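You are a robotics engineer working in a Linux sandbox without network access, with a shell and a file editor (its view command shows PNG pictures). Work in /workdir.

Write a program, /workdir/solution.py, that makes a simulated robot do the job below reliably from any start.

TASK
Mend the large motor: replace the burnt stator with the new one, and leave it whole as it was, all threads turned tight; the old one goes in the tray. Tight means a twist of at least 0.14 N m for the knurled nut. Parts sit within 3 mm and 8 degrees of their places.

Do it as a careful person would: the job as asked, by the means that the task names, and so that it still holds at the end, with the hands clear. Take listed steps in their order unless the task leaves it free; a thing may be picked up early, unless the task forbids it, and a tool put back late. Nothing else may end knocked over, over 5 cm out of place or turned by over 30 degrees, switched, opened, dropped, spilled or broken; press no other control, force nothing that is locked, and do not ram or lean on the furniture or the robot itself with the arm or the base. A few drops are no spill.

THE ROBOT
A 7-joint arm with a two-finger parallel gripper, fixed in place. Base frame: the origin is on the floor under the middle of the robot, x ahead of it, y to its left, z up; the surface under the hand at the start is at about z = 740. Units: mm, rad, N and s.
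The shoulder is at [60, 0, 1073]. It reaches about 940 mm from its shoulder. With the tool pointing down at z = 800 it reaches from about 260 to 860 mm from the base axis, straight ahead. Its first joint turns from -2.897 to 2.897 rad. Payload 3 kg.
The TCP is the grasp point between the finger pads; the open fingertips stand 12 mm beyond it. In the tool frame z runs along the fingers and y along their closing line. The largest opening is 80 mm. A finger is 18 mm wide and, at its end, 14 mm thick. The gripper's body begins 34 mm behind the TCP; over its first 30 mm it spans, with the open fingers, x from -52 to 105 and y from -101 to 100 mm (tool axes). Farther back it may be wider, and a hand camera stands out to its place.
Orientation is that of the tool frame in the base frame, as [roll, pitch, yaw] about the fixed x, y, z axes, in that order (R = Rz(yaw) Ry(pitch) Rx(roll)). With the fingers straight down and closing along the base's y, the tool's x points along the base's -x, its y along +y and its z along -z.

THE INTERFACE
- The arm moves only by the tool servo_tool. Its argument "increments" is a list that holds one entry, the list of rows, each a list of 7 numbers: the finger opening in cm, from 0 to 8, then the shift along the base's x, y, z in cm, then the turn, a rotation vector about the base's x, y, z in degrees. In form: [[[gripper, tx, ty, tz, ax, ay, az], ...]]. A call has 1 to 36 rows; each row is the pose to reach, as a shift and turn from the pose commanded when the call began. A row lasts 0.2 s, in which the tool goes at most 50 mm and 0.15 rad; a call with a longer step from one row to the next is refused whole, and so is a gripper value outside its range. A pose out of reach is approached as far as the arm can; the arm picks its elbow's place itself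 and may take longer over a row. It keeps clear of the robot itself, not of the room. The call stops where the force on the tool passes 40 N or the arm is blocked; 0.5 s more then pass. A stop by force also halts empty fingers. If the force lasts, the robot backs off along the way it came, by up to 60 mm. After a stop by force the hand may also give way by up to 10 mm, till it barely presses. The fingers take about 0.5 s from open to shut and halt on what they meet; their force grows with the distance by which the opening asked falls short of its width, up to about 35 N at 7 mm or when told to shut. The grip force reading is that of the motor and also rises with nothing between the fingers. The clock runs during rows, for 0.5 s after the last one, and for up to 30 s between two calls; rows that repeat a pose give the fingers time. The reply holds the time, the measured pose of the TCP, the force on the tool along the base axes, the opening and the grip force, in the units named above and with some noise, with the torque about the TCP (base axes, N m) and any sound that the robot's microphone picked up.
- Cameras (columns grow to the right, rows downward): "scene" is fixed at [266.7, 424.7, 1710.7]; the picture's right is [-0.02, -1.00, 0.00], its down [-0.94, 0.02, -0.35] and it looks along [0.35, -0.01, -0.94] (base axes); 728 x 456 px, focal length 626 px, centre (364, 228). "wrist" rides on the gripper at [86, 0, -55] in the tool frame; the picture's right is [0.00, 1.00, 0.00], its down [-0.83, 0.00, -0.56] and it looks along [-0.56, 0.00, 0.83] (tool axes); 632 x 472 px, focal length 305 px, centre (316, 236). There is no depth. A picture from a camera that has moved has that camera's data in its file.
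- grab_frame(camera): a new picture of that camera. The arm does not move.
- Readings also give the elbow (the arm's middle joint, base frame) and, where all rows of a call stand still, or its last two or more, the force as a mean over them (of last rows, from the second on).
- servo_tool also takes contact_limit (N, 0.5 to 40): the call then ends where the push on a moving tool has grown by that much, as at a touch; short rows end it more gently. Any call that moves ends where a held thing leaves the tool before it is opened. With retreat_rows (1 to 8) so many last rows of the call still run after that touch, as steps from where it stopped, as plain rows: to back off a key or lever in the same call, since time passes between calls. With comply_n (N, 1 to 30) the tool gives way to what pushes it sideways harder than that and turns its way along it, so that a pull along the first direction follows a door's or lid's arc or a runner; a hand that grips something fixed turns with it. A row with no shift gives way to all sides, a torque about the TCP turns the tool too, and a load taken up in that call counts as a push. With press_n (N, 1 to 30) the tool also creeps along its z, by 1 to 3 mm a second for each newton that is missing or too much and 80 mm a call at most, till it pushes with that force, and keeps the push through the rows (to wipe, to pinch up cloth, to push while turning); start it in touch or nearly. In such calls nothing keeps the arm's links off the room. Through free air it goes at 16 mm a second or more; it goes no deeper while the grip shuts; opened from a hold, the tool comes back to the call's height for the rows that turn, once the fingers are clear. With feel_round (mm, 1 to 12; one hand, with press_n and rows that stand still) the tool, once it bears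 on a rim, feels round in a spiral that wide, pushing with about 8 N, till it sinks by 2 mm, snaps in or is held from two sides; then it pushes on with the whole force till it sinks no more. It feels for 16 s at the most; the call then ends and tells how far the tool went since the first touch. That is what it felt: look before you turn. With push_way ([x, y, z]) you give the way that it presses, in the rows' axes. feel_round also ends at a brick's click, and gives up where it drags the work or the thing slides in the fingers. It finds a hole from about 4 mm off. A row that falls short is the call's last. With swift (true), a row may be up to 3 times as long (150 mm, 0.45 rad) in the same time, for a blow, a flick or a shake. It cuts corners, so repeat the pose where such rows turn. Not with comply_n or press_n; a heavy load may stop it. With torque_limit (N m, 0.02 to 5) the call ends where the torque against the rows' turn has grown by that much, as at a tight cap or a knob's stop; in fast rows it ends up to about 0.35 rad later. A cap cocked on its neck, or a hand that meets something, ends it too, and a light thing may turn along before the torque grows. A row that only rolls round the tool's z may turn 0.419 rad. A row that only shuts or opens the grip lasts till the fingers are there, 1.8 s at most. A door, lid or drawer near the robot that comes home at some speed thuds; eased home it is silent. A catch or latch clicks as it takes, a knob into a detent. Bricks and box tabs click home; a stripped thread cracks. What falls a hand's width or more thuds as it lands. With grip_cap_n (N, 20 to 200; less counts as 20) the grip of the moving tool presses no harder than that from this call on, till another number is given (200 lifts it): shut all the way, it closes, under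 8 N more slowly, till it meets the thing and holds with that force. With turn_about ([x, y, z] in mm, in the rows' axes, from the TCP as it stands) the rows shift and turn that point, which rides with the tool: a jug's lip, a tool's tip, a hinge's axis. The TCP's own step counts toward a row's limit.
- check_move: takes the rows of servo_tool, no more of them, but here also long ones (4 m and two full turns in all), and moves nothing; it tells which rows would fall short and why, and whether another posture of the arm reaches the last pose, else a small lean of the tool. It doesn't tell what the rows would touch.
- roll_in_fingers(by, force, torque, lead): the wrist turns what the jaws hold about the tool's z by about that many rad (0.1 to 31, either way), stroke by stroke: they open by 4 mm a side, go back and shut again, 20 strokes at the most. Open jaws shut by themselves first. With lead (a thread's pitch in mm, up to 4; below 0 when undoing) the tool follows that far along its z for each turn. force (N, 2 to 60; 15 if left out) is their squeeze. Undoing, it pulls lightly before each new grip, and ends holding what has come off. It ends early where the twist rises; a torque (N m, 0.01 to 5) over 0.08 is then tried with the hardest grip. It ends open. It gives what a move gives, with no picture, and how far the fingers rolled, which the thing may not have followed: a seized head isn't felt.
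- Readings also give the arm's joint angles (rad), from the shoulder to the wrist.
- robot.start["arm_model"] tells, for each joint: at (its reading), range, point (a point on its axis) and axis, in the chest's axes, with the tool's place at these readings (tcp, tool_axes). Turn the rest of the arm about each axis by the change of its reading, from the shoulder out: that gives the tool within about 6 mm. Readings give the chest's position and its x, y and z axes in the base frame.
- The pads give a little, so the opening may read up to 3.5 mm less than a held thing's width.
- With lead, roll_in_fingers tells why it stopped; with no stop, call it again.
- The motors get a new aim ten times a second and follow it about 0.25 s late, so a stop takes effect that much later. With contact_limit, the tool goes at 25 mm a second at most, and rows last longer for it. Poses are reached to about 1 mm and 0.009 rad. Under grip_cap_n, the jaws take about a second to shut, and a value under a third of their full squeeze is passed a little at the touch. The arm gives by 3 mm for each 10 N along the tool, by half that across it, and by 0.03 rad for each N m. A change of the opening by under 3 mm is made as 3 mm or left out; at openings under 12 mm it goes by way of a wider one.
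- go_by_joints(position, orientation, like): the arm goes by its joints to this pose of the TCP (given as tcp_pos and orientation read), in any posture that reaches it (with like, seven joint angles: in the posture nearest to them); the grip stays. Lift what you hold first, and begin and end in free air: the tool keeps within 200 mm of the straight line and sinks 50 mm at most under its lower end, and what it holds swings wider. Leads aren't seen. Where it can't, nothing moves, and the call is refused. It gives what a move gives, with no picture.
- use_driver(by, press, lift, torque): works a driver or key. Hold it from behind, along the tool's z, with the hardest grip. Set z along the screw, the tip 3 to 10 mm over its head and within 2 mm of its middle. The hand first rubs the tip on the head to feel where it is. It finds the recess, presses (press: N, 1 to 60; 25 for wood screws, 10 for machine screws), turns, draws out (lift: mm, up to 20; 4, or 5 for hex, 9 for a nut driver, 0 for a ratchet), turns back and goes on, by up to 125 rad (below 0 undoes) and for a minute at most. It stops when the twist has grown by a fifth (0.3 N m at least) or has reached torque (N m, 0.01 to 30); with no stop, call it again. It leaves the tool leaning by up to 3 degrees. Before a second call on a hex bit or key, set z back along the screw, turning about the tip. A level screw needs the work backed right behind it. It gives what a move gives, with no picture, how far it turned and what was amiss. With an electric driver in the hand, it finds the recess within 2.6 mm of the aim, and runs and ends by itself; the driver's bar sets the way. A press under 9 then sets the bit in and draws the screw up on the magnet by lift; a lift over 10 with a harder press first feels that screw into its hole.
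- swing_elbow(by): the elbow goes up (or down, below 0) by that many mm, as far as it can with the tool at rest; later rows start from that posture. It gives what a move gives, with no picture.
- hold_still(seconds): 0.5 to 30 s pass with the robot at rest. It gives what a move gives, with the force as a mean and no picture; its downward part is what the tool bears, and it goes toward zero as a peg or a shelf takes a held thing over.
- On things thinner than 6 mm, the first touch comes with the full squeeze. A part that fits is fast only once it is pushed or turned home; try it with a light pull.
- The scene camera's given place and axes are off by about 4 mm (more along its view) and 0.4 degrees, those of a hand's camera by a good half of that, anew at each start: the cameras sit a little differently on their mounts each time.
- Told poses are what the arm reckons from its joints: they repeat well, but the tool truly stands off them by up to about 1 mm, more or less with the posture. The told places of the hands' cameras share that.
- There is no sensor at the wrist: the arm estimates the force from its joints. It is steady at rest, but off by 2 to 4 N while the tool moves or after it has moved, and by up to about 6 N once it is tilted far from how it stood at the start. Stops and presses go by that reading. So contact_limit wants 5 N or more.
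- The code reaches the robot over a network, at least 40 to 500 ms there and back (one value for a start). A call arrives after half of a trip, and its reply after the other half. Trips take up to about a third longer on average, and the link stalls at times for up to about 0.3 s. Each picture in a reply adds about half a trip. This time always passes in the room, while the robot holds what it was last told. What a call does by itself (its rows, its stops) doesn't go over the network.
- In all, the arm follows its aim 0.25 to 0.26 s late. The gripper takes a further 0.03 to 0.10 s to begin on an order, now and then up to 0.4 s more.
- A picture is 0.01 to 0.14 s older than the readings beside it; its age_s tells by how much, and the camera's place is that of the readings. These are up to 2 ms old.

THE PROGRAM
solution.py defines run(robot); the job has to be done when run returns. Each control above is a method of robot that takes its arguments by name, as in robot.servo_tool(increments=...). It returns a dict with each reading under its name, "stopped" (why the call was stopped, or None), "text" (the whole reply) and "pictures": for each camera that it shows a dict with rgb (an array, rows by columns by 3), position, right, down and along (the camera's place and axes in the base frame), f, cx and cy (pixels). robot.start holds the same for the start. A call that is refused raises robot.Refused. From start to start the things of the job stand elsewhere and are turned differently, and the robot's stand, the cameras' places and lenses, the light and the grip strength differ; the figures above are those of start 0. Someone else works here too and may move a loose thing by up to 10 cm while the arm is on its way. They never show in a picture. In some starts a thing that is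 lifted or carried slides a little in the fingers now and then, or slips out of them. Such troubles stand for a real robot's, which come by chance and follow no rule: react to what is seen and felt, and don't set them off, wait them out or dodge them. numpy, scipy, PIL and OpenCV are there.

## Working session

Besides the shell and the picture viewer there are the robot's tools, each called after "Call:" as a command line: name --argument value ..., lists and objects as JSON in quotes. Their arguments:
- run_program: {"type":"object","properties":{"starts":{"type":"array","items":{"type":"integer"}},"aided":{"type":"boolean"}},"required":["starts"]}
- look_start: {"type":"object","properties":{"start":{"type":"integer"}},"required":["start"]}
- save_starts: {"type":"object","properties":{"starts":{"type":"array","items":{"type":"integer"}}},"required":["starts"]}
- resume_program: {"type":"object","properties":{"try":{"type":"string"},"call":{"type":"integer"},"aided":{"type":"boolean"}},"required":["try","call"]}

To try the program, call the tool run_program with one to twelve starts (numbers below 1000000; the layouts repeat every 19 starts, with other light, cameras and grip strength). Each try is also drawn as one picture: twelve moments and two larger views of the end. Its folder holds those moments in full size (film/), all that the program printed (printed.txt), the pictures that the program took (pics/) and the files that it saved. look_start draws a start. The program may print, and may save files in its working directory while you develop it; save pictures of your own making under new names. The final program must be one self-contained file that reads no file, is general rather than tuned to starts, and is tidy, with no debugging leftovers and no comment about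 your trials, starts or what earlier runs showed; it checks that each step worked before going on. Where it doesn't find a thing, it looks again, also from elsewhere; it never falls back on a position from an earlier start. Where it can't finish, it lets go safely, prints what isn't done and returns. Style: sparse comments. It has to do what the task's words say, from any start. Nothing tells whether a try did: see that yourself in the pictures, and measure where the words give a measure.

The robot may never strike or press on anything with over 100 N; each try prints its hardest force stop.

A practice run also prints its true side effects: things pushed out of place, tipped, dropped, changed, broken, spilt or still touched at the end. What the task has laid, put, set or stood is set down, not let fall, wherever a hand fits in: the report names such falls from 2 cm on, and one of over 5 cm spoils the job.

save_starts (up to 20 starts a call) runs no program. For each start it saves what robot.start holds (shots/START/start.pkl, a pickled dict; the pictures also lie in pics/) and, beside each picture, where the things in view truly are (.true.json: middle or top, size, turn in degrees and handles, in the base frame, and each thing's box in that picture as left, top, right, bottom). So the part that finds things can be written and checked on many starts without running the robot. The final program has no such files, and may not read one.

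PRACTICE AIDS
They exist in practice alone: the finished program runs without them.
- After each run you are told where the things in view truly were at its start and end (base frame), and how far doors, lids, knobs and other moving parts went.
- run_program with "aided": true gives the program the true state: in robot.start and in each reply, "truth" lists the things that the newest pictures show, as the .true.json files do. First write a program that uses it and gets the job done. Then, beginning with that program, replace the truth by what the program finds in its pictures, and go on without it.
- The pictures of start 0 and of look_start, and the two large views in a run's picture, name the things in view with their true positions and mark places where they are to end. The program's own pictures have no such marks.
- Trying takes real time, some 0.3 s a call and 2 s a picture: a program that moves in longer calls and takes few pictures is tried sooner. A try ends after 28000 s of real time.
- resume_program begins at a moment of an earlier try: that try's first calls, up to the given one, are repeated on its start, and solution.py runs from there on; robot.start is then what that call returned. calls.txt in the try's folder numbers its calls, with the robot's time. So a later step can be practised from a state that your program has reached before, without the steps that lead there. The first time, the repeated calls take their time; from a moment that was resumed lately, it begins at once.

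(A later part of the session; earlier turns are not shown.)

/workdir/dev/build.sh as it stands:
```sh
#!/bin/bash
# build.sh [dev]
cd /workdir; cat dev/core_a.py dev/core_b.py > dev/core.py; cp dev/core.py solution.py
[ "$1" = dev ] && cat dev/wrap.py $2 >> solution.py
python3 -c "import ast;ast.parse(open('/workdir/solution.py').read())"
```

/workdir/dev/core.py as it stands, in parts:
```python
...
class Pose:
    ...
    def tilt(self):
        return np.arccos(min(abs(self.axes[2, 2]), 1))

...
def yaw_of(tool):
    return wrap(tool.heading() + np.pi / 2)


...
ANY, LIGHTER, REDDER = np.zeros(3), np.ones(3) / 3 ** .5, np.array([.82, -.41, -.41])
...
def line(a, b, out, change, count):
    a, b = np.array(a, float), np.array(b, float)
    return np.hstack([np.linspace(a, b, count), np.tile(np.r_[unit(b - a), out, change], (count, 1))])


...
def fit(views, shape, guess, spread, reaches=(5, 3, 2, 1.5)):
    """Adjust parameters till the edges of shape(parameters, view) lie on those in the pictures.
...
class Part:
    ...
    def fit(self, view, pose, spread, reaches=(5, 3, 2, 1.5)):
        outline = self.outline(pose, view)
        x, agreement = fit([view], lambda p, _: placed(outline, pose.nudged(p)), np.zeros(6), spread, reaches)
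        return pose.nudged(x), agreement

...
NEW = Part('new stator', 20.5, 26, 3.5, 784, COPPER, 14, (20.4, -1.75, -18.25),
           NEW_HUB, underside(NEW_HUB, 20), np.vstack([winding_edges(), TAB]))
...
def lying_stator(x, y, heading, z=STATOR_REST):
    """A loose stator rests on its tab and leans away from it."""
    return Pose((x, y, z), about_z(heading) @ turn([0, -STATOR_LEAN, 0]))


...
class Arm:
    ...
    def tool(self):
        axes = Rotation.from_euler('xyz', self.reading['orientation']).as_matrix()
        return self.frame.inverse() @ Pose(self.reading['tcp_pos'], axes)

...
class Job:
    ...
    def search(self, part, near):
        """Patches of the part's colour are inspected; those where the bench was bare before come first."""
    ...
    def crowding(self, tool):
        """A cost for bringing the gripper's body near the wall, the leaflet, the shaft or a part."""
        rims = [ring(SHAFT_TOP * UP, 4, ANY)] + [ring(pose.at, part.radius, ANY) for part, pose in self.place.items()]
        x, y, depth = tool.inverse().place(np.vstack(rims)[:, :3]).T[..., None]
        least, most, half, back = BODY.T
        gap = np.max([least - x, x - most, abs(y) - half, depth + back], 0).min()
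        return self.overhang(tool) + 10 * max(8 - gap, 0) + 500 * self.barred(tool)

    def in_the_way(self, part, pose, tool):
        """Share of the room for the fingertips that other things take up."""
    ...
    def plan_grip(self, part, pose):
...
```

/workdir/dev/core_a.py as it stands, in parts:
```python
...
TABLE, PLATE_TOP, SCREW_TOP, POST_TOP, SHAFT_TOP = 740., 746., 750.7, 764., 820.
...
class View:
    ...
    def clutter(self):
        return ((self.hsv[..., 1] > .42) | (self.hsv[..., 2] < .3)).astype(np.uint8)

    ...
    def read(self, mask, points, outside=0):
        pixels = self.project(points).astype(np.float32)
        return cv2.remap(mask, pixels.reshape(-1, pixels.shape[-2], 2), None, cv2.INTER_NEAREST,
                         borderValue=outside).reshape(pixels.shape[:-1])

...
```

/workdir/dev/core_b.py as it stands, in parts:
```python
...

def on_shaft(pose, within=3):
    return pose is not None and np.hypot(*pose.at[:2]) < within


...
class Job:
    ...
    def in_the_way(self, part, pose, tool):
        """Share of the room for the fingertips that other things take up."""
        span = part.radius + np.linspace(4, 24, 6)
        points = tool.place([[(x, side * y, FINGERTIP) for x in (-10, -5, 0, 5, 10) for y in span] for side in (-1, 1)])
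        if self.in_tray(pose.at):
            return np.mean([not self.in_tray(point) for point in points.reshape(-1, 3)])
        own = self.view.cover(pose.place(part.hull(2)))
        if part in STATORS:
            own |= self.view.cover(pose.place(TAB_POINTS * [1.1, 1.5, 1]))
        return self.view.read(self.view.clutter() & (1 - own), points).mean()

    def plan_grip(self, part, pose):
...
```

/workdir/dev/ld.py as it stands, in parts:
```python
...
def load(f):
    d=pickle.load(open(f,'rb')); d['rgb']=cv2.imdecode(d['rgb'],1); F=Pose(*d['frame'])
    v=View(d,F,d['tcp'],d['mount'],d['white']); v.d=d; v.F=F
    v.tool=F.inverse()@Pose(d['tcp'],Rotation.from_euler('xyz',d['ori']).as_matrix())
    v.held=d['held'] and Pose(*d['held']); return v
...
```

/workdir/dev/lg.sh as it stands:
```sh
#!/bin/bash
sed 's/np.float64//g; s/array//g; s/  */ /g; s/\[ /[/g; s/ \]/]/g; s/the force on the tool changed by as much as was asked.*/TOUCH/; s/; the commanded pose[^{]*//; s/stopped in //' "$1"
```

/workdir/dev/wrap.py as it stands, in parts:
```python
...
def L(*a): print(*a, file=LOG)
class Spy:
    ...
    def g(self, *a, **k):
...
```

View /tmp/m.png

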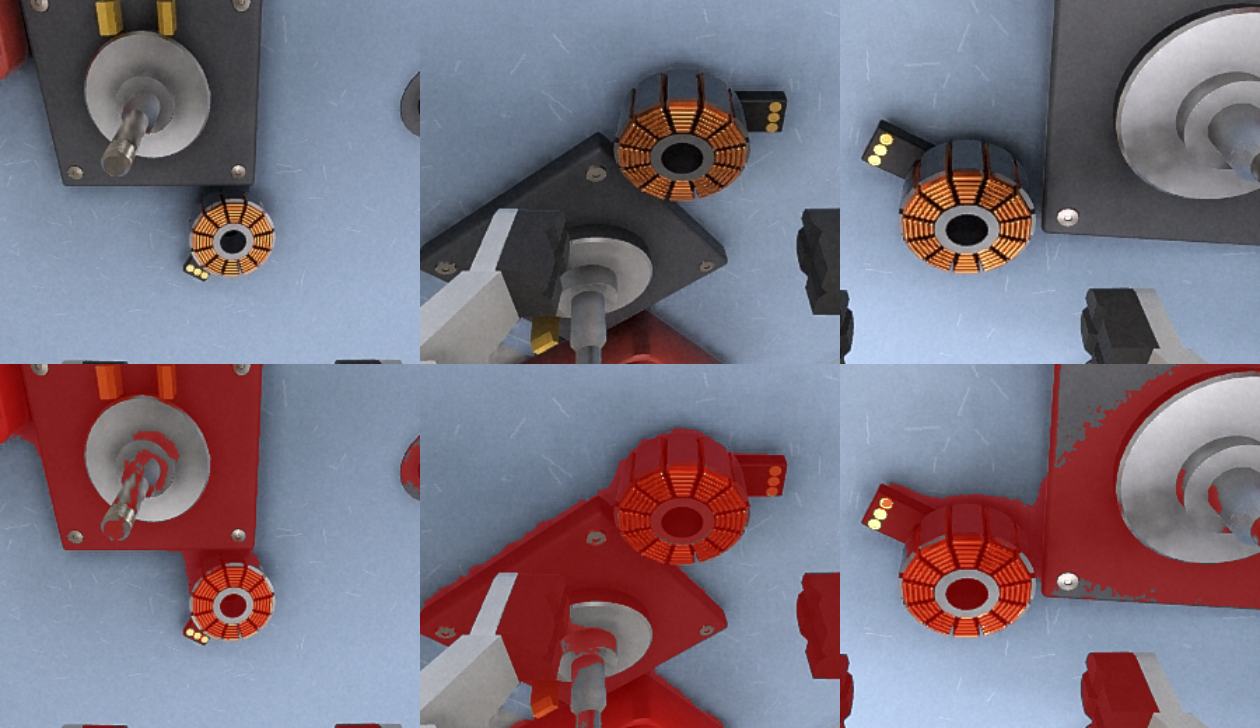

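```bash
cd /workdir && cat > dev/t16.py <<'E'
from ld import *
for run,ns in (('034_start1008',(19,20,21,22,23,24)),):
    vs=[load(f'/workdir/runs/{run}/v{n:03d}.pkl') for n in ns]
    def shape(p,view):
        a,b,z=p; e=[]
        for s in (-1,1):
            e.append(line((s*a,-30,z),(s*a,30,z),(s,0,0),LIGHTER,15) if view.eye[0]*s<a else line((s*a,-30,740),(s*a,30,740),(s,0,0),LIGHTER,15))
            e.append(line((-30,s*b,z),(30,s*b,z),(0,s,0),LIGHTER,15) if view.eye[1]*s<b else line((-30,s*b,740),(30,s*b,740),(0,s,0),LIGHTER,15))
        return np.vstack(e)
    for z in (746,750):
        print(fit(vs,shape,(44,41,z),(3,3,4),(8,5,3,2)))
E
python3 dev/t16.py; grep -n "PLATE_TOP\|SCREW_TOP" dev/core.py; for d in runs/031_start1 runs/018_start1; do dev/lg.sh $d/log.txt | grep -A1 "plan_grip new" | head -4; done
```

```text
(array([ 44.44,  41.46, 749.11]), np.float64(0.525))
(array([ 44.44,  41.47, 749.12]), np.float64(0.5444444444444444))
14:TABLE, PLATE_TOP, SCREW_TOP, POST_TOP, SHAFT_TOP = 740., 746., 750.7, 764., 820.
320:SCREWS = np.vstack([ring((x, y, SCREW_TOP), 3.15, -LIGHTER, 12) for x in (-37, 37) for y in (-34, 34)])
766:        return TRAY_FLOOR if self.in_tray(point) else PLATE_TOP if np.abs(point[:2]).max() < 42 else TABLE
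>> plan_grip new stator (([-34.73, 63.99, 763.39]), 'hd 57.0 tilt 10.3')
 plan square True tool yaw -123 tilt 10 crowd 0sed: can't read runs/018_start1/log.txt: No such file or directory
```

```bash
cd /workdir && python3 - <<'E'
def sub(p, pairs):
    s=open(p).read()
    for a,b in pairs:
        assert s.count(a)==1,(a,s.count(a))
        s=s.replace(a,b)
    open(p,'w').write(s)
sub('dev/core_a.py',[("= 740., 746., 750.7, 764., 820.\n","= 740., 749., 750.7, 764., 820.\nPLATE = np.array([44.5, 41.5])\n")])
sub('dev/core_b.py',[
("""def on_shaft(pose, within=3):""","""def over_plate(points):
    return np.all(np.abs(points[..., :2]) < PLATE, -1)


def on_shaft(pose, within=3):"""),
("PLATE_TOP if np.abs(point[:2]).max() < 42 else TABLE","PLATE_TOP if over_plate(point) else TABLE"),
("""        return self.view.read(self.view.clutter() & (1 - own), points).mean()
""","""        hits_plate = np.any(over_plate(points) & (points[..., 2] < SCREW_TOP + 2))
        return self.view.read(self.view.clutter() & (1 - own), points).mean() + hits_plate
"""),
('"""Share of the room for the fingertips that other things take up."""','"""A cost for what other things take up of the fingertips\' room."""'),
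])
E
dev/build.sh dev; cat dev/t13.py
```

```text
from ld import *
import time
def fake(v,mat,tray,place):
    j=Job.__new__(Job); j.arm=Arm.__new__(Arm); j.arm.frame=v.F; j.view=v; j.mat_corner=np.array(mat,float); j.tray=tray; j.place=place; j.bad_yaws=[]; return j
seen=set()
for lg in sorted(glob.glob('runs/01[78]_*/log.txt')+['runs/014_start0/log.txt']):
    T=open(lg).read(); L=T.split('\n'); m=re.search(r'mat \[(\S+) (\S+)\]',T)
    for i,l in enumerate(L):
        if l.startswith('>> plan_grip new stator') and m:
            pic=[re.search(r'pic (v\d+)',t) for t in L[:i] if 'pic v' in t][-1][1]
            v=load(lg[:-7]+pic+'.pkl'); g=re.search(r"\[(.*?)\]\), 'hd (\S+) ",l); at=np.array(g[1].split(','),float)
            pose=lying_stator(*at[:2],np.radians(float(g[2])))
            j=fake(v,m.groups(),None,{NEW:pose}); t=time.time(); h,sq=j.plan_grip(NEW,pose); tool=pose@h
            print(lg[5:-8],at[:2].round(),g[2],'sq',sq,'yaw %.0f a %.0f tilt %.0f crowd %.0f way %.2f over %.0f'%(np.degrees(yaw_of(tool)),np.degrees(h.heading()),np.degrees(tool.tilt()),j.crowding(tool),j.in_the_way(NEW,pose,tool),j.arm.overreach(tool@HOVER)),'%.1fs'%(time.time()-t),'| was',L[i+1][9:]); break
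v=load('runs/027_start2/v058.pkl')
for at in [(17,-62),(0,-58),(55,30),(-60,0),(10,60),(185,-130),(190,100),(0,195)]:
    for part in (NUT,BEARING):
        pose=Pose((*at,740+part.height),about_z(-np.pi/2)); j=fake(v,(218,204),None,{BELL:seated(BELL),NEW:seated(NEW),BEARING:seated(BEARING),part:pose}); j.in_the_way=lambda *a:0
        h,sq=j.plan_grip(part,pose); tool=pose@h; print(at,part.name,sq,'yaw %.0f tilt %.0f crowd %.0f'%(np.degrees(yaw_of(tool)),np.degrees(tool.tilt()),j.crowding(tool)),tool.at)
```

```bash
cd /workdir && cat > dev/t17.py <<'E'
from ld import *
def fake(v,mat,tray,place):
    j=Job.__new__(Job); j.arm=Arm.__new__(Arm); j.arm.frame=v.F; j.view=v; j.mat_corner=np.array(mat,float); j.tray=tray; j.place=place; j.bad_yaws=[]; return j
for lg in sorted(glob.glob('runs/03[124]_*/log.txt')+glob.glob('runs/02[4-7]_*/log.txt')):
    T=open(lg).read(); L=T.split('\n'); m=re.search(r'mat \[\s*(\S+)\s+(\S+?)\s*\]',T)
    for i,l in enumerate(L):
        if l.startswith('>> plan_grip new stator') and m:
            pic=[re.search(r'pic (v\d+)',t) for t in L[:i] if 'pic v' in t][-1][1]
            v=load(lg[:-7]+pic+'.pkl'); g=re.search(r"\[(.*?)\]\), 'hd (\S+) ",l); at=np.array(g[1].split(','),float)
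            pose=lying_stator(*at[:2],np.radians(float(g[2])))
            j=fake(v,m.groups(),None,{NEW:pose}); h,sq=j.plan_grip(NEW,pose); tool=pose@h
            print(lg[5:-8],'L',int(lg[5:-8].split('start')[1])%19,at[:2].round(),'sq',sq,'yaw %.0f tilt %.0f crowd %.0f way %.2f'%(np.degrees(yaw_of(tool)),np.degrees(tool.tilt()),j.crowding(tool),j.in_the_way(NEW,pose,tool)),'| was',L[i+1][9:]); break
E
python3 dev/t17.py | sort -k3 -n
```

```text
032_start19 L 0 [-104.   96.] sq True yaw -16 tilt 10 crowd 0 way 0.00 | was square True tool yaw -16 tilt 10 crowd 0
031_start1 L 1 [-35.  64.] sq False yaw -3 tilt 10 crowd 28 way 0.00 | was square True tool yaw -123 tilt 10 crowd 0
034_start1008 L 1 [-35.  64.] sq False yaw -3 tilt 10 crowd 25 way 0.00 | was square True tool yaw -123 tilt 10 crowd 0
027_start2 L 2 [ -50. -120.] sq True yaw 94 tilt 10 crowd 0 way 0.00 | was roughly False tool yaw 94 crowd 0
032_start21 L 2 [ -50. -120.] sq True yaw 93 tilt 10 crowd 0 way 0.00 | was square True tool yaw 63 tilt 10 crowd 0
026_start3 L 3 [ -54. -103.] sq True yaw -58 tilt 10 crowd 0 way 0.00 | was roughly False tool yaw -58 crowd 0
032_start22 L 3 [ -54. -103.] sq True yaw -28 tilt 10 crowd 0 way 0.00 | was square True tool yaw -28 tilt 10 crowd 0
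025_start4 L 4 [-14. 187.] sq False yaw -14 tilt 15 crowd 5 way 0.00 | was roughly True tool yaw 16 crowd 23
031_start4 L 4 [-15. 187.] sq False yaw -14 tilt 15 crowd 5 way 0.00 | was square False tool yaw -14 tilt 15 crowd 5
032_start23 L 4 [-14. 187.] sq False yaw -14 tilt 15 crowd 5 way 0.00 | was square False tool yaw -14 tilt 15 crowd 5
027_start5 L 5 [-33. 181.] sq True yaw 1 tilt 10 crowd 11 way 0.00 | was roughly False tool yaw 1 crowd 11
032_start24 L 5 [-33. 181.] sq True yaw 1 tilt 10 crowd 12 way 0.00 | was square True tool yaw 1 tilt 10 crowd 11
032_start25 L 6 [-155.  -18.] sq True yaw 117 tilt 10 crowd 0 way 0.00 | was square True tool yaw 117 tilt 10 crowd 0
025_start7 L 7 [-161.  128.] sq True yaw 14 tilt 10 crowd 0 way 0.00 | was roughly False tool yaw 14 crowd 0
026_start7 L 7 [-161.  128.] sq True yaw 14 tilt 10 crowd 0 way 0.00 | was roughly False tool yaw 14 crowd 0
031_start8 L 8 [  29. -188.] sq True yaw -28 tilt 10 crowd 0 way 0.00 | was square True tool yaw -28 tilt 10 crowd 0
032_start27 L 8 [  28. -187.] sq True yaw -28 tilt 10 crowd 0 way 0.00 | was square True tool yaw -28 tilt 10 crowd 0
032_start28 L 9 [-40.  89.] sq True yaw -115 tilt 10 crowd 0 way 0.00 | was square True tool yaw -115 tilt 10 crowd 0
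027_start10 L 10 [ 19. 115.] sq True yaw -88 tilt 10 crowd 0 way 0.00 | was roughly False tool yaw -58 crowd 0
025_start11 L 11 [ -85. -107.] sq True yaw 28 tilt 10 crowd 0 way 0.00 | was roughly False tool yaw 28 crowd 0
031_start13 L 13 [  39. -162.] sq True yaw 89 tilt 10 crowd 0 way 0.00 | was square True tool yaw 89 tilt 10 crowd 0
031_start14 L 14 [  6. 113.] sq True yaw -76 tilt 10 crowd 0 way 0.02 | was square True tool yaw -76 tilt 10 crowd 0
032_start33 L 14 [  5. 112.] sq True yaw -76 tilt 10 crowd 0 way 0.00 | was square True tool yaw -76 tilt 10 crowd 0
026_start15 L 15 [-51. 111.] sq True yaw 8 tilt 10 crowd 0 way 0.00 | was roughly False tool yaw 8 crowd 0
031_start15 L 15 [-51. 111.] sq True yaw 8 tilt 10 crowd 0 way 0.00 | was square True tool yaw 8 tilt 10 crowd 0
032_start34 L 15 [-52. 111.] sq True yaw 8 tilt 10 crowd 0 way 0.00 | was square True tool yaw 8 tilt 10 crowd 0
034_start1003 L 15 [-52. 111.] sq True yaw 8 tilt 10 crowd 0 way 0.00 | was square True tool yaw 8 tilt 10 crowd 0
026_start16 L 16 [-27. 110.] sq True yaw 45 tilt 10 crowd 0 way 0.00 | was roughly False tool yaw 45 crowd 0
032_start35 L 16 [-27. 110.] sq True yaw 45 tilt 10 crowd 0 way 0.00 | was square True tool yaw 45 tilt 10 crowd 0
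034_start1004 L 16 [-27. 110.] sq True yaw 45 tilt 10 crowd 0 way 0.00 | was square True tool yaw 45 tilt 10 crowd 0
031_start17 L 17 [ 76. 148.] sq True yaw -29 tilt 10 crowd 0 way 0.00 | was square True tool yaw -30 tilt 10 crowd 0
031_start18 L 18 [-41. 122.] sq True yaw -84 tilt 10 crowd 0 way 0.00 | was square True tool yaw -84 tilt 10 crowd 0
032_start37 L 18 [-40. 123.] sq True yaw -84 tilt 10 crowd 0 way 0.00 | was square True tool yaw -84 tilt 10 crowd 0
```

```bash
cd /workdir && dev/build.sh && md5sum solution.py && awk 'length>120' solution.py | wc -l && grep -c "truth\|pickle\|Spy" solution.py
```

```text
d36a068d64b544d809802421536469ca  solution.py
0
0
```

Call:
run_program --starts '[1013,1014,1015,1016,1017,1018,1019,1020,1022,1025,1027,1030]' --aided false

```text
start 1013: the program ran to its end; ended at 499 s after 258 calls; force stops 0; side effects: none; picture: runs/035_start1013/film.png
truly, at the start (base frame, mm): new stator middle [475.0, 534.0, 752.0], turned 132.0 degrees; motor bell middle [590.0, 431.0, 783.0], turned -45.0 degrees; ball bearing middle [590.0, 431.0, 804.0], turned -45.0 degrees; knurled nut middle [590.0, 431.0, 817.0], turned -45.0 degrees; burnt stator middle [585.0, 425.0, 771.0], turned -45.0 degrees; scrap top [689.0, 331.0, 744.0], turned -50.0 degrees; yellow plug middle [385.0, 557.0, 745.0], turned -45.0 degrees; yellow plug middle [356.0, 585.0, 745.0], turned -45.0 degrees; yellow plug middle [328.0, 614.0, 745.0], turned -45.0 degrees; tray middle [689.0, 331.0, 752.0], turned -50.0 degrees; charging lead middle [457.0, 630.0, 743.0]; charging lead middle [429.0, 658.0, 743.0]
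truly, at the end (base frame, mm): new stator middle [585.0, 426.0, 771.0], turned -45.0 degrees; spacer sleeve middle [591.0, 431.0, 790.0], turned -45.0 degrees; motor bell middle [591.0, 431.0, 783.0], turned -45.0 degrees; ball bearing middle [591.0, 430.0, 804.0], turned -32.0 degrees; knurled nut middle [590.0, 431.0, 817.0], turned -40.0 degrees; burnt stator middle [683.0, 332.0, 756.0], turned -105.0 degrees; scrap top [689.0, 331.0, 744.0], turned -50.0 degrees; tray middle [689.0, 331.0, 752.0], turned -50.0 degrees; yellow plug middle [385.0, 557.0, 745.0], turned -45.0 degrees; yellow plug middle [356.0, 585.0, 745.0], turned -45.0 degrees; charging lead middle [457.0, 630.0, 743.0]; yellow plug middle [328.0, 614.0, 745.0], turned -45.0 degrees; charging lead middle [429.0, 658.0, 743.0]; charging lead middle [401.0, 687.0, 743.0]; yellow plug middle [530.0, 703.0, 745.0], turned -45.0 degrees
Trying again: the arm stopped on its way (stopped in row 4: the held thing left the tool; the commanded pose is now the measured one).
The motor is mended.

start 1014: the program ran to its end; ended at 584 s after 265 calls; force stops 0; side effects: none; picture: runs/035_start1014/film.png
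truly, at the start (base frame, mm): new stator middle [693.0, -9.0, 752.0], turned -45.0 degrees; motor bell middle [572.0, -163.0, 783.0], turned -90.0 degrees; ball bearing middle [572.0, -163.0, 804.0], turned -90.0 degrees; knurled nut middle [572.0, -163.0, 817.0], turned -90.0 degrees; burnt stator middle [565.0, -163.0, 771.0], turned -90.0 degrees; scrap top [616.0, -287.0, 744.0], turned -109.0 degrees
truly, at the end (base frame, mm): new stator middle [564.0, -163.0, 771.0], turned -90.0 degrees; spacer sleeve middle [572.0, -163.0, 790.0], turned -90.0 degrees; motor bell middle [572.0, -163.0, 783.0], turned -90.0 degrees; ball bearing middle [572.0, -163.0, 804.0], turned -90.0 degrees; knurled nut middle [572.0, -163.0, 817.0], turned -86.0 degrees; burnt stator middle [615.0, -290.0, 756.0], turned -60.0 degrees; scrap top [616.0, -287.0, 744.0], turned -109.0 degrees; tray middle [616.0, -287.0, 752.0], turned -109.0 degrees; yellow plug middle [516.0, 72.0, 745.0], turned -90.0 degrees; yellow plug middle [516.0, 112.0, 745.0], turned -90.0 degrees; charging lead middle [619.0, 72.0, 743.0]; yellow plug middle [516.0, 152.0, 745.0], turned -90.0 degrees; charging lead middle [619.0, 112.0, 743.0]; charging lead middle [619.0, 152.0, 743.0]; yellow plug middle [722.0, 72.0, 745.0], turned -90.0 degrees; motor leaflet middle [862.0, -131.0, 873.0], turned -92.0 degrees
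Trying again: the knurled nut has slid in the fingers.
The motor is mended.

start 1015: the program ran to its end; ended at 534 s after 252 calls; force stops 0; side effects: none; picture: runs/035_start1015/film.png
truly, at the start (base frame, mm): new stator middle [540.0, 275.0, 752.0], turned -73.0 degrees; motor bell middle [661.0, 431.0, 783.0], turned -45.0 degrees; ball bearing middle [661.0, 431.0, 804.0], turned -45.0 degrees; knurled nut middle [661.0, 431.0, 817.0], turned -45.0 degrees; burnt stator middle [656.0, 426.0, 771.0], turned -45.0 degrees; scrap top [750.0, 378.0, 744.0], turned -46.0 degrees; yellow plug middle [455.0, 557.0, 745.0], turned -45.0 degrees; yellow plug middle [427.0, 586.0, 745.0], turned -45.0 degrees; yellow plug middle [399.0, 614.0, 745.0], turned -45.0 degrees; charging lead middle [528.0, 630.0, 743.0]; charging lead middle [500.0, 658.0, 743.0]; charging lead middle [471.0, 687.0, 743.0]
truly, at the end (base frame, mm): new stator middle [656.0, 426.0, 771.0], turned -45.0 degrees; spacer sleeve middle [661.0, 431.0, 790.0], turned -45.0 degrees; motor bell middle [661.0, 431.0, 783.0], turned -45.0 degrees; ball bearing middle [661.0, 431.0, 804.0], turned -45.0 degrees; knurled nut middle [661.0, 431.0, 817.0], turned 59.0 degrees; burnt stator middle [745.0, 375.0, 756.0], turned -55.0 degrees; scrap top [750.0, 378.0, 744.0], turned -46.0 degrees; tray middle [750.0, 378.0, 752.0], turned -46.0 degrees; yellow plug middle [455.0, 557.0, 745.0], turned -45.0 degrees; yellow plug middle [427.0, 586.0, 745.0], turned -45.0 degrees; charging lead middle [528.0, 630.0, 743.0]; yellow plug middle [399.0, 614.0, 745.0], turned -45.0 degrees; charging lead middle [500.0, 658.0, 743.0]; charging lead middle [471.0, 687.0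, 743.0]; yellow plug middle [601.0, 703.0, 745.0], turned -45.0 degrees
The motor is mended.

start 1016: the program ran to its end; ended at 515 s after 254 calls; force stops 0; side effects: none; picture: runs/035_start1016/film.png
truly, at the start (base frame, mm): new stator middle [764.0, -114.0, 752.0], turned 155.0 degrees; motor bell middle [672.0, -163.0, 783.0], turned -90.0 degrees; ball bearing middle [672.0, -163.0, 804.0], turned -90.0 degrees; knurled nut middle [672.0, -163.0, 817.0], turned -90.0 degrees; burnt stator middle [665.0, -163.0, 771.0], turned -90.0 degrees; scrap top [652.0, -314.0, 744.0], turned -88.0 degrees
truly, at the end (base frame, mm): new stator middle [665.0, -164.0, 771.0], turned -89.0 degrees; spacer sleeve middle [672.0, -163.0, 790.0], turned -90.0 degrees; motor bell middle [672.0, -163.0, 783.0], turned -90.0 degrees; ball bearing middle [672.0, -163.0, 804.0], turned -90.0 degrees; knurled nut middle [672.0, -163.0, 817.0], turned -84.0 degrees; burnt stator middle [648.0, -311.0, 756.0], turned -150.0 degrees; scrap top [652.0, -314.0, 744.0], turned -88.0 degrees; tray middle [652.0, -314.0, 752.0], turned -88.0 degrees; yellow plug middle [616.0, 72.0, 745.0], turned -90.0 degrees; yellow plug middle [616.0, 112.0, 745.0], turned -90.0 degrees; charging lead middle [719.0, 72.0, 743.0]; yellow plug middle [616.0, 152.0, 745.0], turned -90.0 degrees; charging lead middle [719.0, 112.0, 743.0]; charging lead middle [719.0, 152.0, 743.0]; yellow plug middle [822.0, 72.0, 745.0], turned -90.0 degrees
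The motor is mended.

start 1017: the program ran to its end; ended at 590 s after 273 calls; force stops 0; side effects: none; picture: runs/035_start1017/film.png
truly, at the start (base frame, mm): new stator middle [648.0, 401.0, 752.0], turned -163.0 degrees; motor bell middle [555.0, 325.0, 783.0], turned -45.0 degrees; ball bearing middle [555.0, 325.0, 804.0], turned -45.0 degrees; knurled nut middle [555.0, 325.0, 817.0], turned -45.0 degrees; burnt stator middle [550.0, 319.0, 771.0], turned -45.0 degrees; scrap top [637.0, 206.0, 744.0], turned -42.0 degrees
truly, at the end (base frame, mm): new stator middle [550.0, 320.0, 771.0], turned -45.0 degrees; spacer sleeve middle [555.0, 325.0, 790.0], turned -31.0 degrees; motor bell middle [555.0, 325.0, 783.0], turned -45.0 degrees; ball bearing middle [555.0, 325.0, 804.0], turned -1.0 degrees; knurled nut middle [555.0, 325.0, 817.0], turned -61.0 degrees; burnt stator middle [632.0, 208.0, 756.0], turned -105.0 degrees; scrap top [637.0, 206.0, 744.0], turned -42.0 degrees; tray middle [637.0, 206.0, 752.0], turned -42.0 degrees; yellow plug middle [349.0, 451.0, 745.0], turned -45.0 degrees; yellow plug middle [321.0, 479.0, 745.0], turned -45.0 degrees; charging lead middle [422.0, 524.0, 743.0]; yellow plug middle [293.0, 508.0, 745.0], turned -45.0 degrees; charging lead middle [394.0, 552.0, 743.0]; charging lead middle [365.0, 581.0, 743.0]; yellow plug middle [495.0, 597.0, 745.0], turned -45.0 degrees
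Trying again: the knurled nut is no longer there.
Trying again: the knurled nut has slid in the fingers.
The motor is mended.

start 1018: the program ran to its end; ended at 571 s after 251 calls; force stops 0; side effects: none; picture: runs/035_start1018/film.png
truly, at the start (base frame, mm): new stator middle [522.0, 406.0, 752.0], turned -17.0 degrees; motor bell middle [661.0, 431.0, 783.0], turned -45.0 degrees; ball bearing middle [661.0, 431.0, 804.0], turned -45.0 degrees; knurled nut middle [661.0, 431.0, 817.0], turned -45.0 degrees; burnt stator middle [656.0, 425.0, 771.0], turned -45.0 degrees; scrap top [775.0, 367.0, 744.0], turned -19.0 degrees; yellow plug middle [455.0, 557.0, 745.0], turned -45.0 degrees; yellow plug middle [427.0, 585.0, 745.0], turned -45.0 degrees; yellow plug middle [399.0, 614.0, 745.0], turned -45.0 degrees; charging lead middle [528.0, 630.0, 743.0]
truly, at the end (base frame, mm): new stator middle [656.0, 425.0, 771.0], turned -45.0 degrees; spacer sleeve middle [662.0, 430.0, 790.0], turned -45.0 degrees; motor bell middle [661.0, 430.0, 783.0], turned -45.0 degrees; ball bearing middle [661.0, 431.0, 804.0], turned -45.0 degrees; knurled nut middle [661.0, 431.0, 817.0], turned 60.0 degrees; burnt stator middle [760.0, 363.0, 756.0], turned -75.0 degrees; scrap top [775.0, 367.0, 744.0], turned -19.0 degrees; tray middle [775.0, 367.0, 752.0], turned -19.0 degrees; yellow plug middle [455.0, 557.0, 745.0], turned -45.0 degrees; yellow plug middle [427.0, 585.0, 745.0], turned -45.0 degrees; charging lead middle [528.0, 630.0, 743.0]; yellow plug middle [399.0, 614.0, 745.0], turned -45.0 degrees; charging lead middle [500.0, 658.0, 743.0]; charging lead middle [472.0, 687.0, 743.0]; yellow plug middle [601.0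, 703.0, 745.0], turned -45.0 degrees
The motor is mended.

start 1019: the program ran to its end; ended at 530 s after 253 calls; force stops 0; side effects: none; picture: runs/035_start1019/film.png
truly, at the start (base frame, mm): new stator middle [530.0, 471.0, 752.0], turned 78.0 degrees; motor bell middle [661.0, 431.0, 783.0], turned -45.0 degrees; ball bearing middle [661.0, 431.0, 804.0], turned -45.0 degrees; knurled nut middle [661.0, 431.0, 817.0], turned -45.0 degrees; burnt stator middle [656.0, 426.0, 771.0], turned -45.0 degrees; scrap top [780.0, 356.0, 744.0], turned -41.0 degrees; yellow plug middle [455.0, 557.0, 745.0], turned -45.0 degrees
truly, at the end (base frame, mm): new stator middle [656.0, 425.0, 771.0], turned -45.0 degrees; spacer sleeve middle [661.0, 431.0, 790.0], turned -45.0 degrees; motor bell middle [661.0, 431.0, 783.0], turned -45.0 degrees; ball bearing middle [662.0, 431.0, 804.0], turned -45.0 degrees; knurled nut middle [661.0, 431.0, 817.0], turned 60.0 degrees; burnt stator middle [766.0, 356.0, 756.0], turned -95.0 degrees; scrap top [780.0, 356.0, 744.0], turned -41.0 degrees; tray middle [780.0, 356.0, 752.0], turned -41.0 degrees; yellow plug middle [455.0, 557.0, 745.0], turned -45.0 degrees; yellow plug middle [427.0, 586.0, 745.0], turned -45.0 degrees; charging lead middle [528.0, 630.0, 743.0]; yellow plug middle [399.0, 614.0, 745.0], turned -45.0 degrees; charging lead middle [500.0, 658.0, 743.0]; charging lead middle [471.0, 687.0, 743.0]; yellow plug middle [601.0, 703.0, 745.0], turned -45.0 degrees
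The motor is mended.

start 1020: the program ran to its end; ended at 550 s after 249 calls; force stops 0; side effects: none; picture: runs/035_start1020/film.png
truly, at the start (base frame, mm): new stator middle [260.0, 414.0, 752.0], turned 119.0 degrees; motor bell middle [213.0, 572.0, 783.0], turned 0.0 degrees; knurled nut middle [213.0, 572.0, 817.0], turned 0.0 degrees; burnt stator middle [213.0, 565.0, 771.0], turned 0.0 degrees; scrap top [342.0, 533.0, 744.0], turned 18.0 degrees; tray middle [342.0, 533.0, 752.0], turned 18.0 degrees
truly, at the end (base frame, mm): new stator middle [212.0, 564.0, 771.0], turned 0.0 degrees; spacer sleeve middle [213.0, 572.0, 790.0], turned 0.0 degrees; motor bell middle [213.0, 572.0, 783.0], turned 0.0 degrees; ball bearing middle [213.0, 572.0, 804.0], turned 0.0 degrees; knurled nut middle [213.0, 572.0, 817.0], turned 3.0 degrees; burnt stator middle [339.0, 528.0, 756.0], turned -40.0 degrees; scrap top [342.0, 533.0, 744.0], turned 18.0 degrees; tray middle [342.0, 533.0, 752.0], turned 18.0 degrees; yellow plug middle [-22.0, 516.0, 745.0], turned 0.0 degrees; yellow plug middle [-62.0, 516.0, 745.0], turned 0.0 degrees; charging lead middle [-22.0, 619.0, 743.0]; yellow plug middle [-102.0, 516.0, 745.0], turned 0.0 degrees; charging lead middle [-62.0, 619.0, 743.0]; charging lead middle [-102.0, 619.0, 743.0]; yellow plug middle [-22.0, 722.0, 745.0], turned 0.0 degrees
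The motor is mended.

start 1022: the program ran to its end; ended at 552 s after 251 calls; force stops 0; side effects: none; picture: runs/035_start1022/film.png
truly, at the start (base frame, mm): new stator middle [561.0, 536.0, 752.0], turned -7.0 degrees; motor bell middle [520.0, 431.0, 783.0], turned -45.0 degrees; ball bearing middle [520.0, 431.0, 804.0], turned -45.0 degrees; knurled nut middle [520.0, 431.0, 817.0], turned -45.0 degrees; burnt stator middle [514.0, 426.0, 771.0], turned -45.0 degrees; scrap top [556.0, 295.0, 744.0], turned -13.0 degrees
truly, at the end (base frame, mm): new stator middle [515.0, 425.0, 771.0], turned -46.0 degrees; spacer sleeve middle [520.0, 430.0, 790.0], turned -47.0 degrees; motor bell middle [520.0, 431.0, 783.0], turned -46.0 degrees; ball bearing middle [520.0, 431.0, 804.0], turned -45.0 degrees; knurled nut middle [520.0, 431.0, 817.0], turned -38.0 degrees; burnt stator middle [552.0, 290.0, 756.0], turned -45.0 degrees; scrap top [556.0, 295.0, 744.0], turned -13.0 degrees; tray middle [556.0, 295.0, 752.0], turned -13.0 degrees; yellow plug middle [314.0, 557.0, 745.0], turned -45.0 degrees; yellow plug middle [286.0, 586.0, 745.0], turned -45.0 degrees; charging lead middle [387.0, 630.0, 743.0]; yellow plug middle [257.0, 614.0, 745.0], turned -45.0 degrees; charging lead middle [358.0, 658.0, 743.0]; charging lead middle [330.0, 687.0, 743.0]; yellow plug middle [459.0, 703.0, 745.0], turned -45.0 degrees
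The motor is mended.

start 1025: the program ran to its end; ended at 551 s after 250 calls; force stops 0; side effects: none; picture: runs/035_start1025/film.png
truly, at the start (base frame, mm): new stator middle [574.0, 555.0, 752.0], turned -159.0 degrees; spacer sleeve middle [520.0, 431.0, 790.0], turned -45.0 degrees; motor bell middle [520.0, 431.0, 783.0], turned -45.0 degrees; ball bearing middle [520.0, 431.0, 804.0], turned -45.0 degrees; knurled nut middle [520.0, 431.0, 817.0], turned -45.0 degrees; burnt stator middle [515.0, 425.0, 771.0], turned -45.0 degrees; scrap top [670.0, 365.0, 744.0], turned -41.0 degrees; yellow plug middle [314.0, 557.0, 745.0], turned -45.0 degrees; yellow plug middle [286.0, 585.0, 745.0], turned -45.0 degrees; charging lead middle [387.0, 630.0, 743.0]; yellow plug middle [257.0, 614.0, 745.0], turned -45.0 degrees; charging lead middle [358.0, 658.0, 743.0]; tray middle [670.0, 365.0, 752.0], turned -41.0 degrees; charging lead middle [330.0, 687.0, 743.0]; yellow plug middle [460.0, 703.0, 745.0], turned -45.0 degrees; yellow plug middle [431.0, 731.0, 745.0], turned -45.0 degrees
truly, at the end (base frame, mm): new stator middle [515.0, 425.0, 771.0], turned -45.0 degrees; spacer sleeve middle [520.0, 431.0, 790.0], turned -46.0 degrees; motor bell middle [520.0, 430.0, 783.0], turned -45.0 degrees; ball bearing middle [520.0, 431.0, 804.0], turned -45.0 degrees; knurled nut middle [520.0, 431.0, 817.0], turned -38.0 degrees; burnt stator middle [669.0, 370.0, 756.0], turned -115.0 degrees; scrap top [670.0, 365.0, 744.0], turned -41.0 degrees; yellow plug middle [314.0, 557.0, 745.0], turned -45.0 degrees; tray middle [670.0, 365.0, 752.0], turned -41.0 degrees; yellow plug middle [286.0, 585.0, 745.0], turned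 -45.0 degrees; charging lead middle [387.0, 630.0, 743.0]; yellow plug middle [257.0, 614.0, 745.0], turned -45.0 degrees; charging lead middle [358.0, 658.0, 743.0]; charging lead middle [330.0, 687.0, 743.0]; yellow plug middle [460.0, 703.0, 745.0], turned -45.0 degrees
The motor is mended.

start 1027: the program ran to its end; ended at 640 s after 263 calls; force stops 0; side effects: none; picture: runs/035_start1027/film.png
truly, at the start (base frame, mm): new stator middle [134.0, 744.0, 752.0], turned 147.0 degrees; motor bell middle [163.0, 672.0, 783.0], turned 0.0 degrees; knurled nut middle [163.0, 672.0, 817.0], turned 0.0 degrees; burnt stator middle [163.0, 665.0, 771.0], turned 0.0 degrees; scrap top [263.0, 606.0, 744.0], turned -2.0 degrees
truly, at the end (base frame, mm): new stator middle [163.0, 665.0, 771.0], turned 0.0 degrees; spacer sleeve middle [163.0, 672.0, 790.0], turned 0.0 degrees; motor bell middle [164.0, 672.0, 783.0], turned 0.0 degrees; ball bearing middle [163.0, 672.0, 804.0], turned 0.0 degrees; knurled nut middle [163.0, 672.0, 817.0], turned 3.0 degrees; burnt stator middle [263.0, 601.0, 756.0], turned 0.0 degrees; scrap top [263.0, 606.0, 744.0], turned -2.0 degrees; tray middle [263.0, 606.0, 752.0], turned -2.0 degrees; yellow plug middle [-72.0, 616.0, 745.0], turned 0.0 degrees; yellow plug middle [-112.0, 616.0, 745.0], turned 0.0 degrees; charging lead middle [-72.0, 719.0, 743.0]; yellow plug middle [-152.0, 616.0, 745.0], turned 0.0 degrees; charging lead middle [-112.0, 719.0, 743.0]; charging lead middle [-152.0, 719.0, 743.0]; yellow plug middle [-72.0, 822.0, 745.0], turned 0.0 degrees
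The motor is mended.

start 1030: the program ran to its end; ended at 541 s after 262 calls; force stops 0; side effects: none; picture: runs/035_start1030/film.png
truly, at the start (base frame, mm): new stator middle [201.0, 750.0, 752.0], turned 16.0 degrees; motor bell middle [213.0, 572.0, 783.0], turned 0.0 degrees; knurled nut middle [213.0, 572.0, 817.0], turned 0.0 degrees; burnt stator middle [213.0, 565.0, 771.0], turned 0.0 degrees; scrap top [322.0, 469.0, 744.0], turned 15.0 degrees; tray middle [322.0, 469.0, 752.0], turned 15.0 degrees
truly, at the end (base frame, mm): new stator middle [213.0, 564.0, 771.0], turned 0.0 degrees; spacer sleeve middle [213.0, 572.0, 790.0], turned 0.0 degrees; motor bell middle [214.0, 572.0, 783.0], turned -2.0 degrees; ball bearing middle [213.0, 572.0, 804.0], turned 0.0 degrees; knurled nut middle [213.0, 572.0, 817.0], turned 5.0 degrees; burnt stator middle [322.0, 462.0, 756.0], turned 0.0 degrees; scrap top [322.0, 469.0, 744.0], turned 15.0 degrees; tray middle [322.0, 469.0, 752.0], turned 15.0 degrees; yellow plug middle [-22.0, 516.0, 745.0], turned 0.0 degrees; yellow plug middle [-62.0, 516.0, 745.0], turned 0.0 degrees; charging lead middle [-22.0, 619.0, 743.0]; yellow plug middle [-102.0, 516.0, 745.0], turned 0.0 degrees; charging lead middle [-62.0, 619.0, 743.0]; charging lead middle [-102.0, 619.0, 743.0]; yellow plug middle [-22.0, 722.0, 745.0], turned 0.0 degrees
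The motor is mended.
```

View /workdir/runs/035_start1013/film.png

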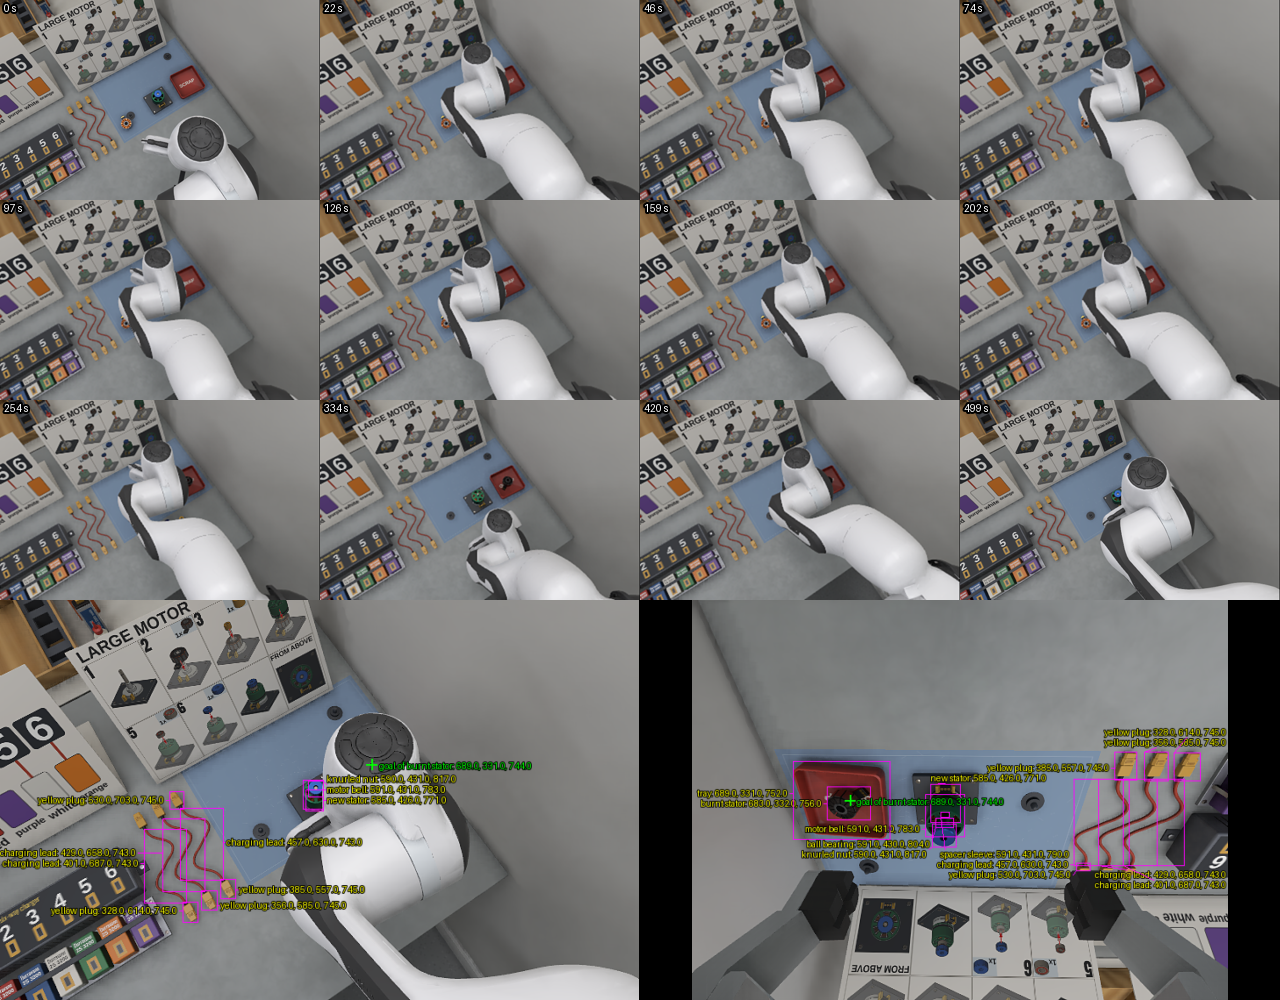

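```bash
cd /workdir && md5sum solution.py runs/035_start1013/solution.py && cp solution.py dev/final_035.py && python3 - <<'E'
import glob
for f in sorted(glob.glob('runs/035_*/calls.txt')):
    t=[float(l.split()[1]) for l in open(f) if l.split()[0].isdigit()]
    d=[round(b-a,1) for a,b in zip(t,t[1:])]
    print(f[5:-10],'last turning strokes (s):',d[-14:-5:2])
E
```

```text
d36a068d64b544d809802421536469ca  solution.py
d36a068d64b544d809802421536469ca  runs/035_start1013/solution.py
035_start1013 last turning strokes (s): [2.0, 6.6, 1.6, 1.8, 1.8]
035_start1014 last turning strokes (s): [2.2, 7.9, 1.6, 2.0, 1.7]
035_start1015 last turning strokes (s): [2.1, 6.8, 1.2, 1.2, 1.1]
035_start1016 last turning strokes (s): [1.8, 3.2, 1.8, 1.4, 1.4]
035_start1017 last turning strokes (s): [2.2, 9.6, 1.1, 1.2, 1.1]
035_start1018 last turning strokes (s): [2.3, 7.0, 1.5, 1.3, 1.2]
035_start1019 last turning strokes (s): [6.3, 7.5, 1.2, 1.1, 1.0]
035_start1020 last turning strokes (s): [2.1, 7.6, 1.9, 1.8, 2.1]
035_start1022 last turning strokes (s): [2.2, 6.8, 1.8, 1.4, 1.5]
035_start1025 last turning strokes (s): [6.4, 8.8, 1.5, 1.4, 1.5]
035_start1027 last turning strokes (s): [2.5, 6.6, 2.0, 2.0, 2.4]
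035_start1030 last turning strokes (s): [2.1, 6.3, 1.9, 1.5, 1.5]
```

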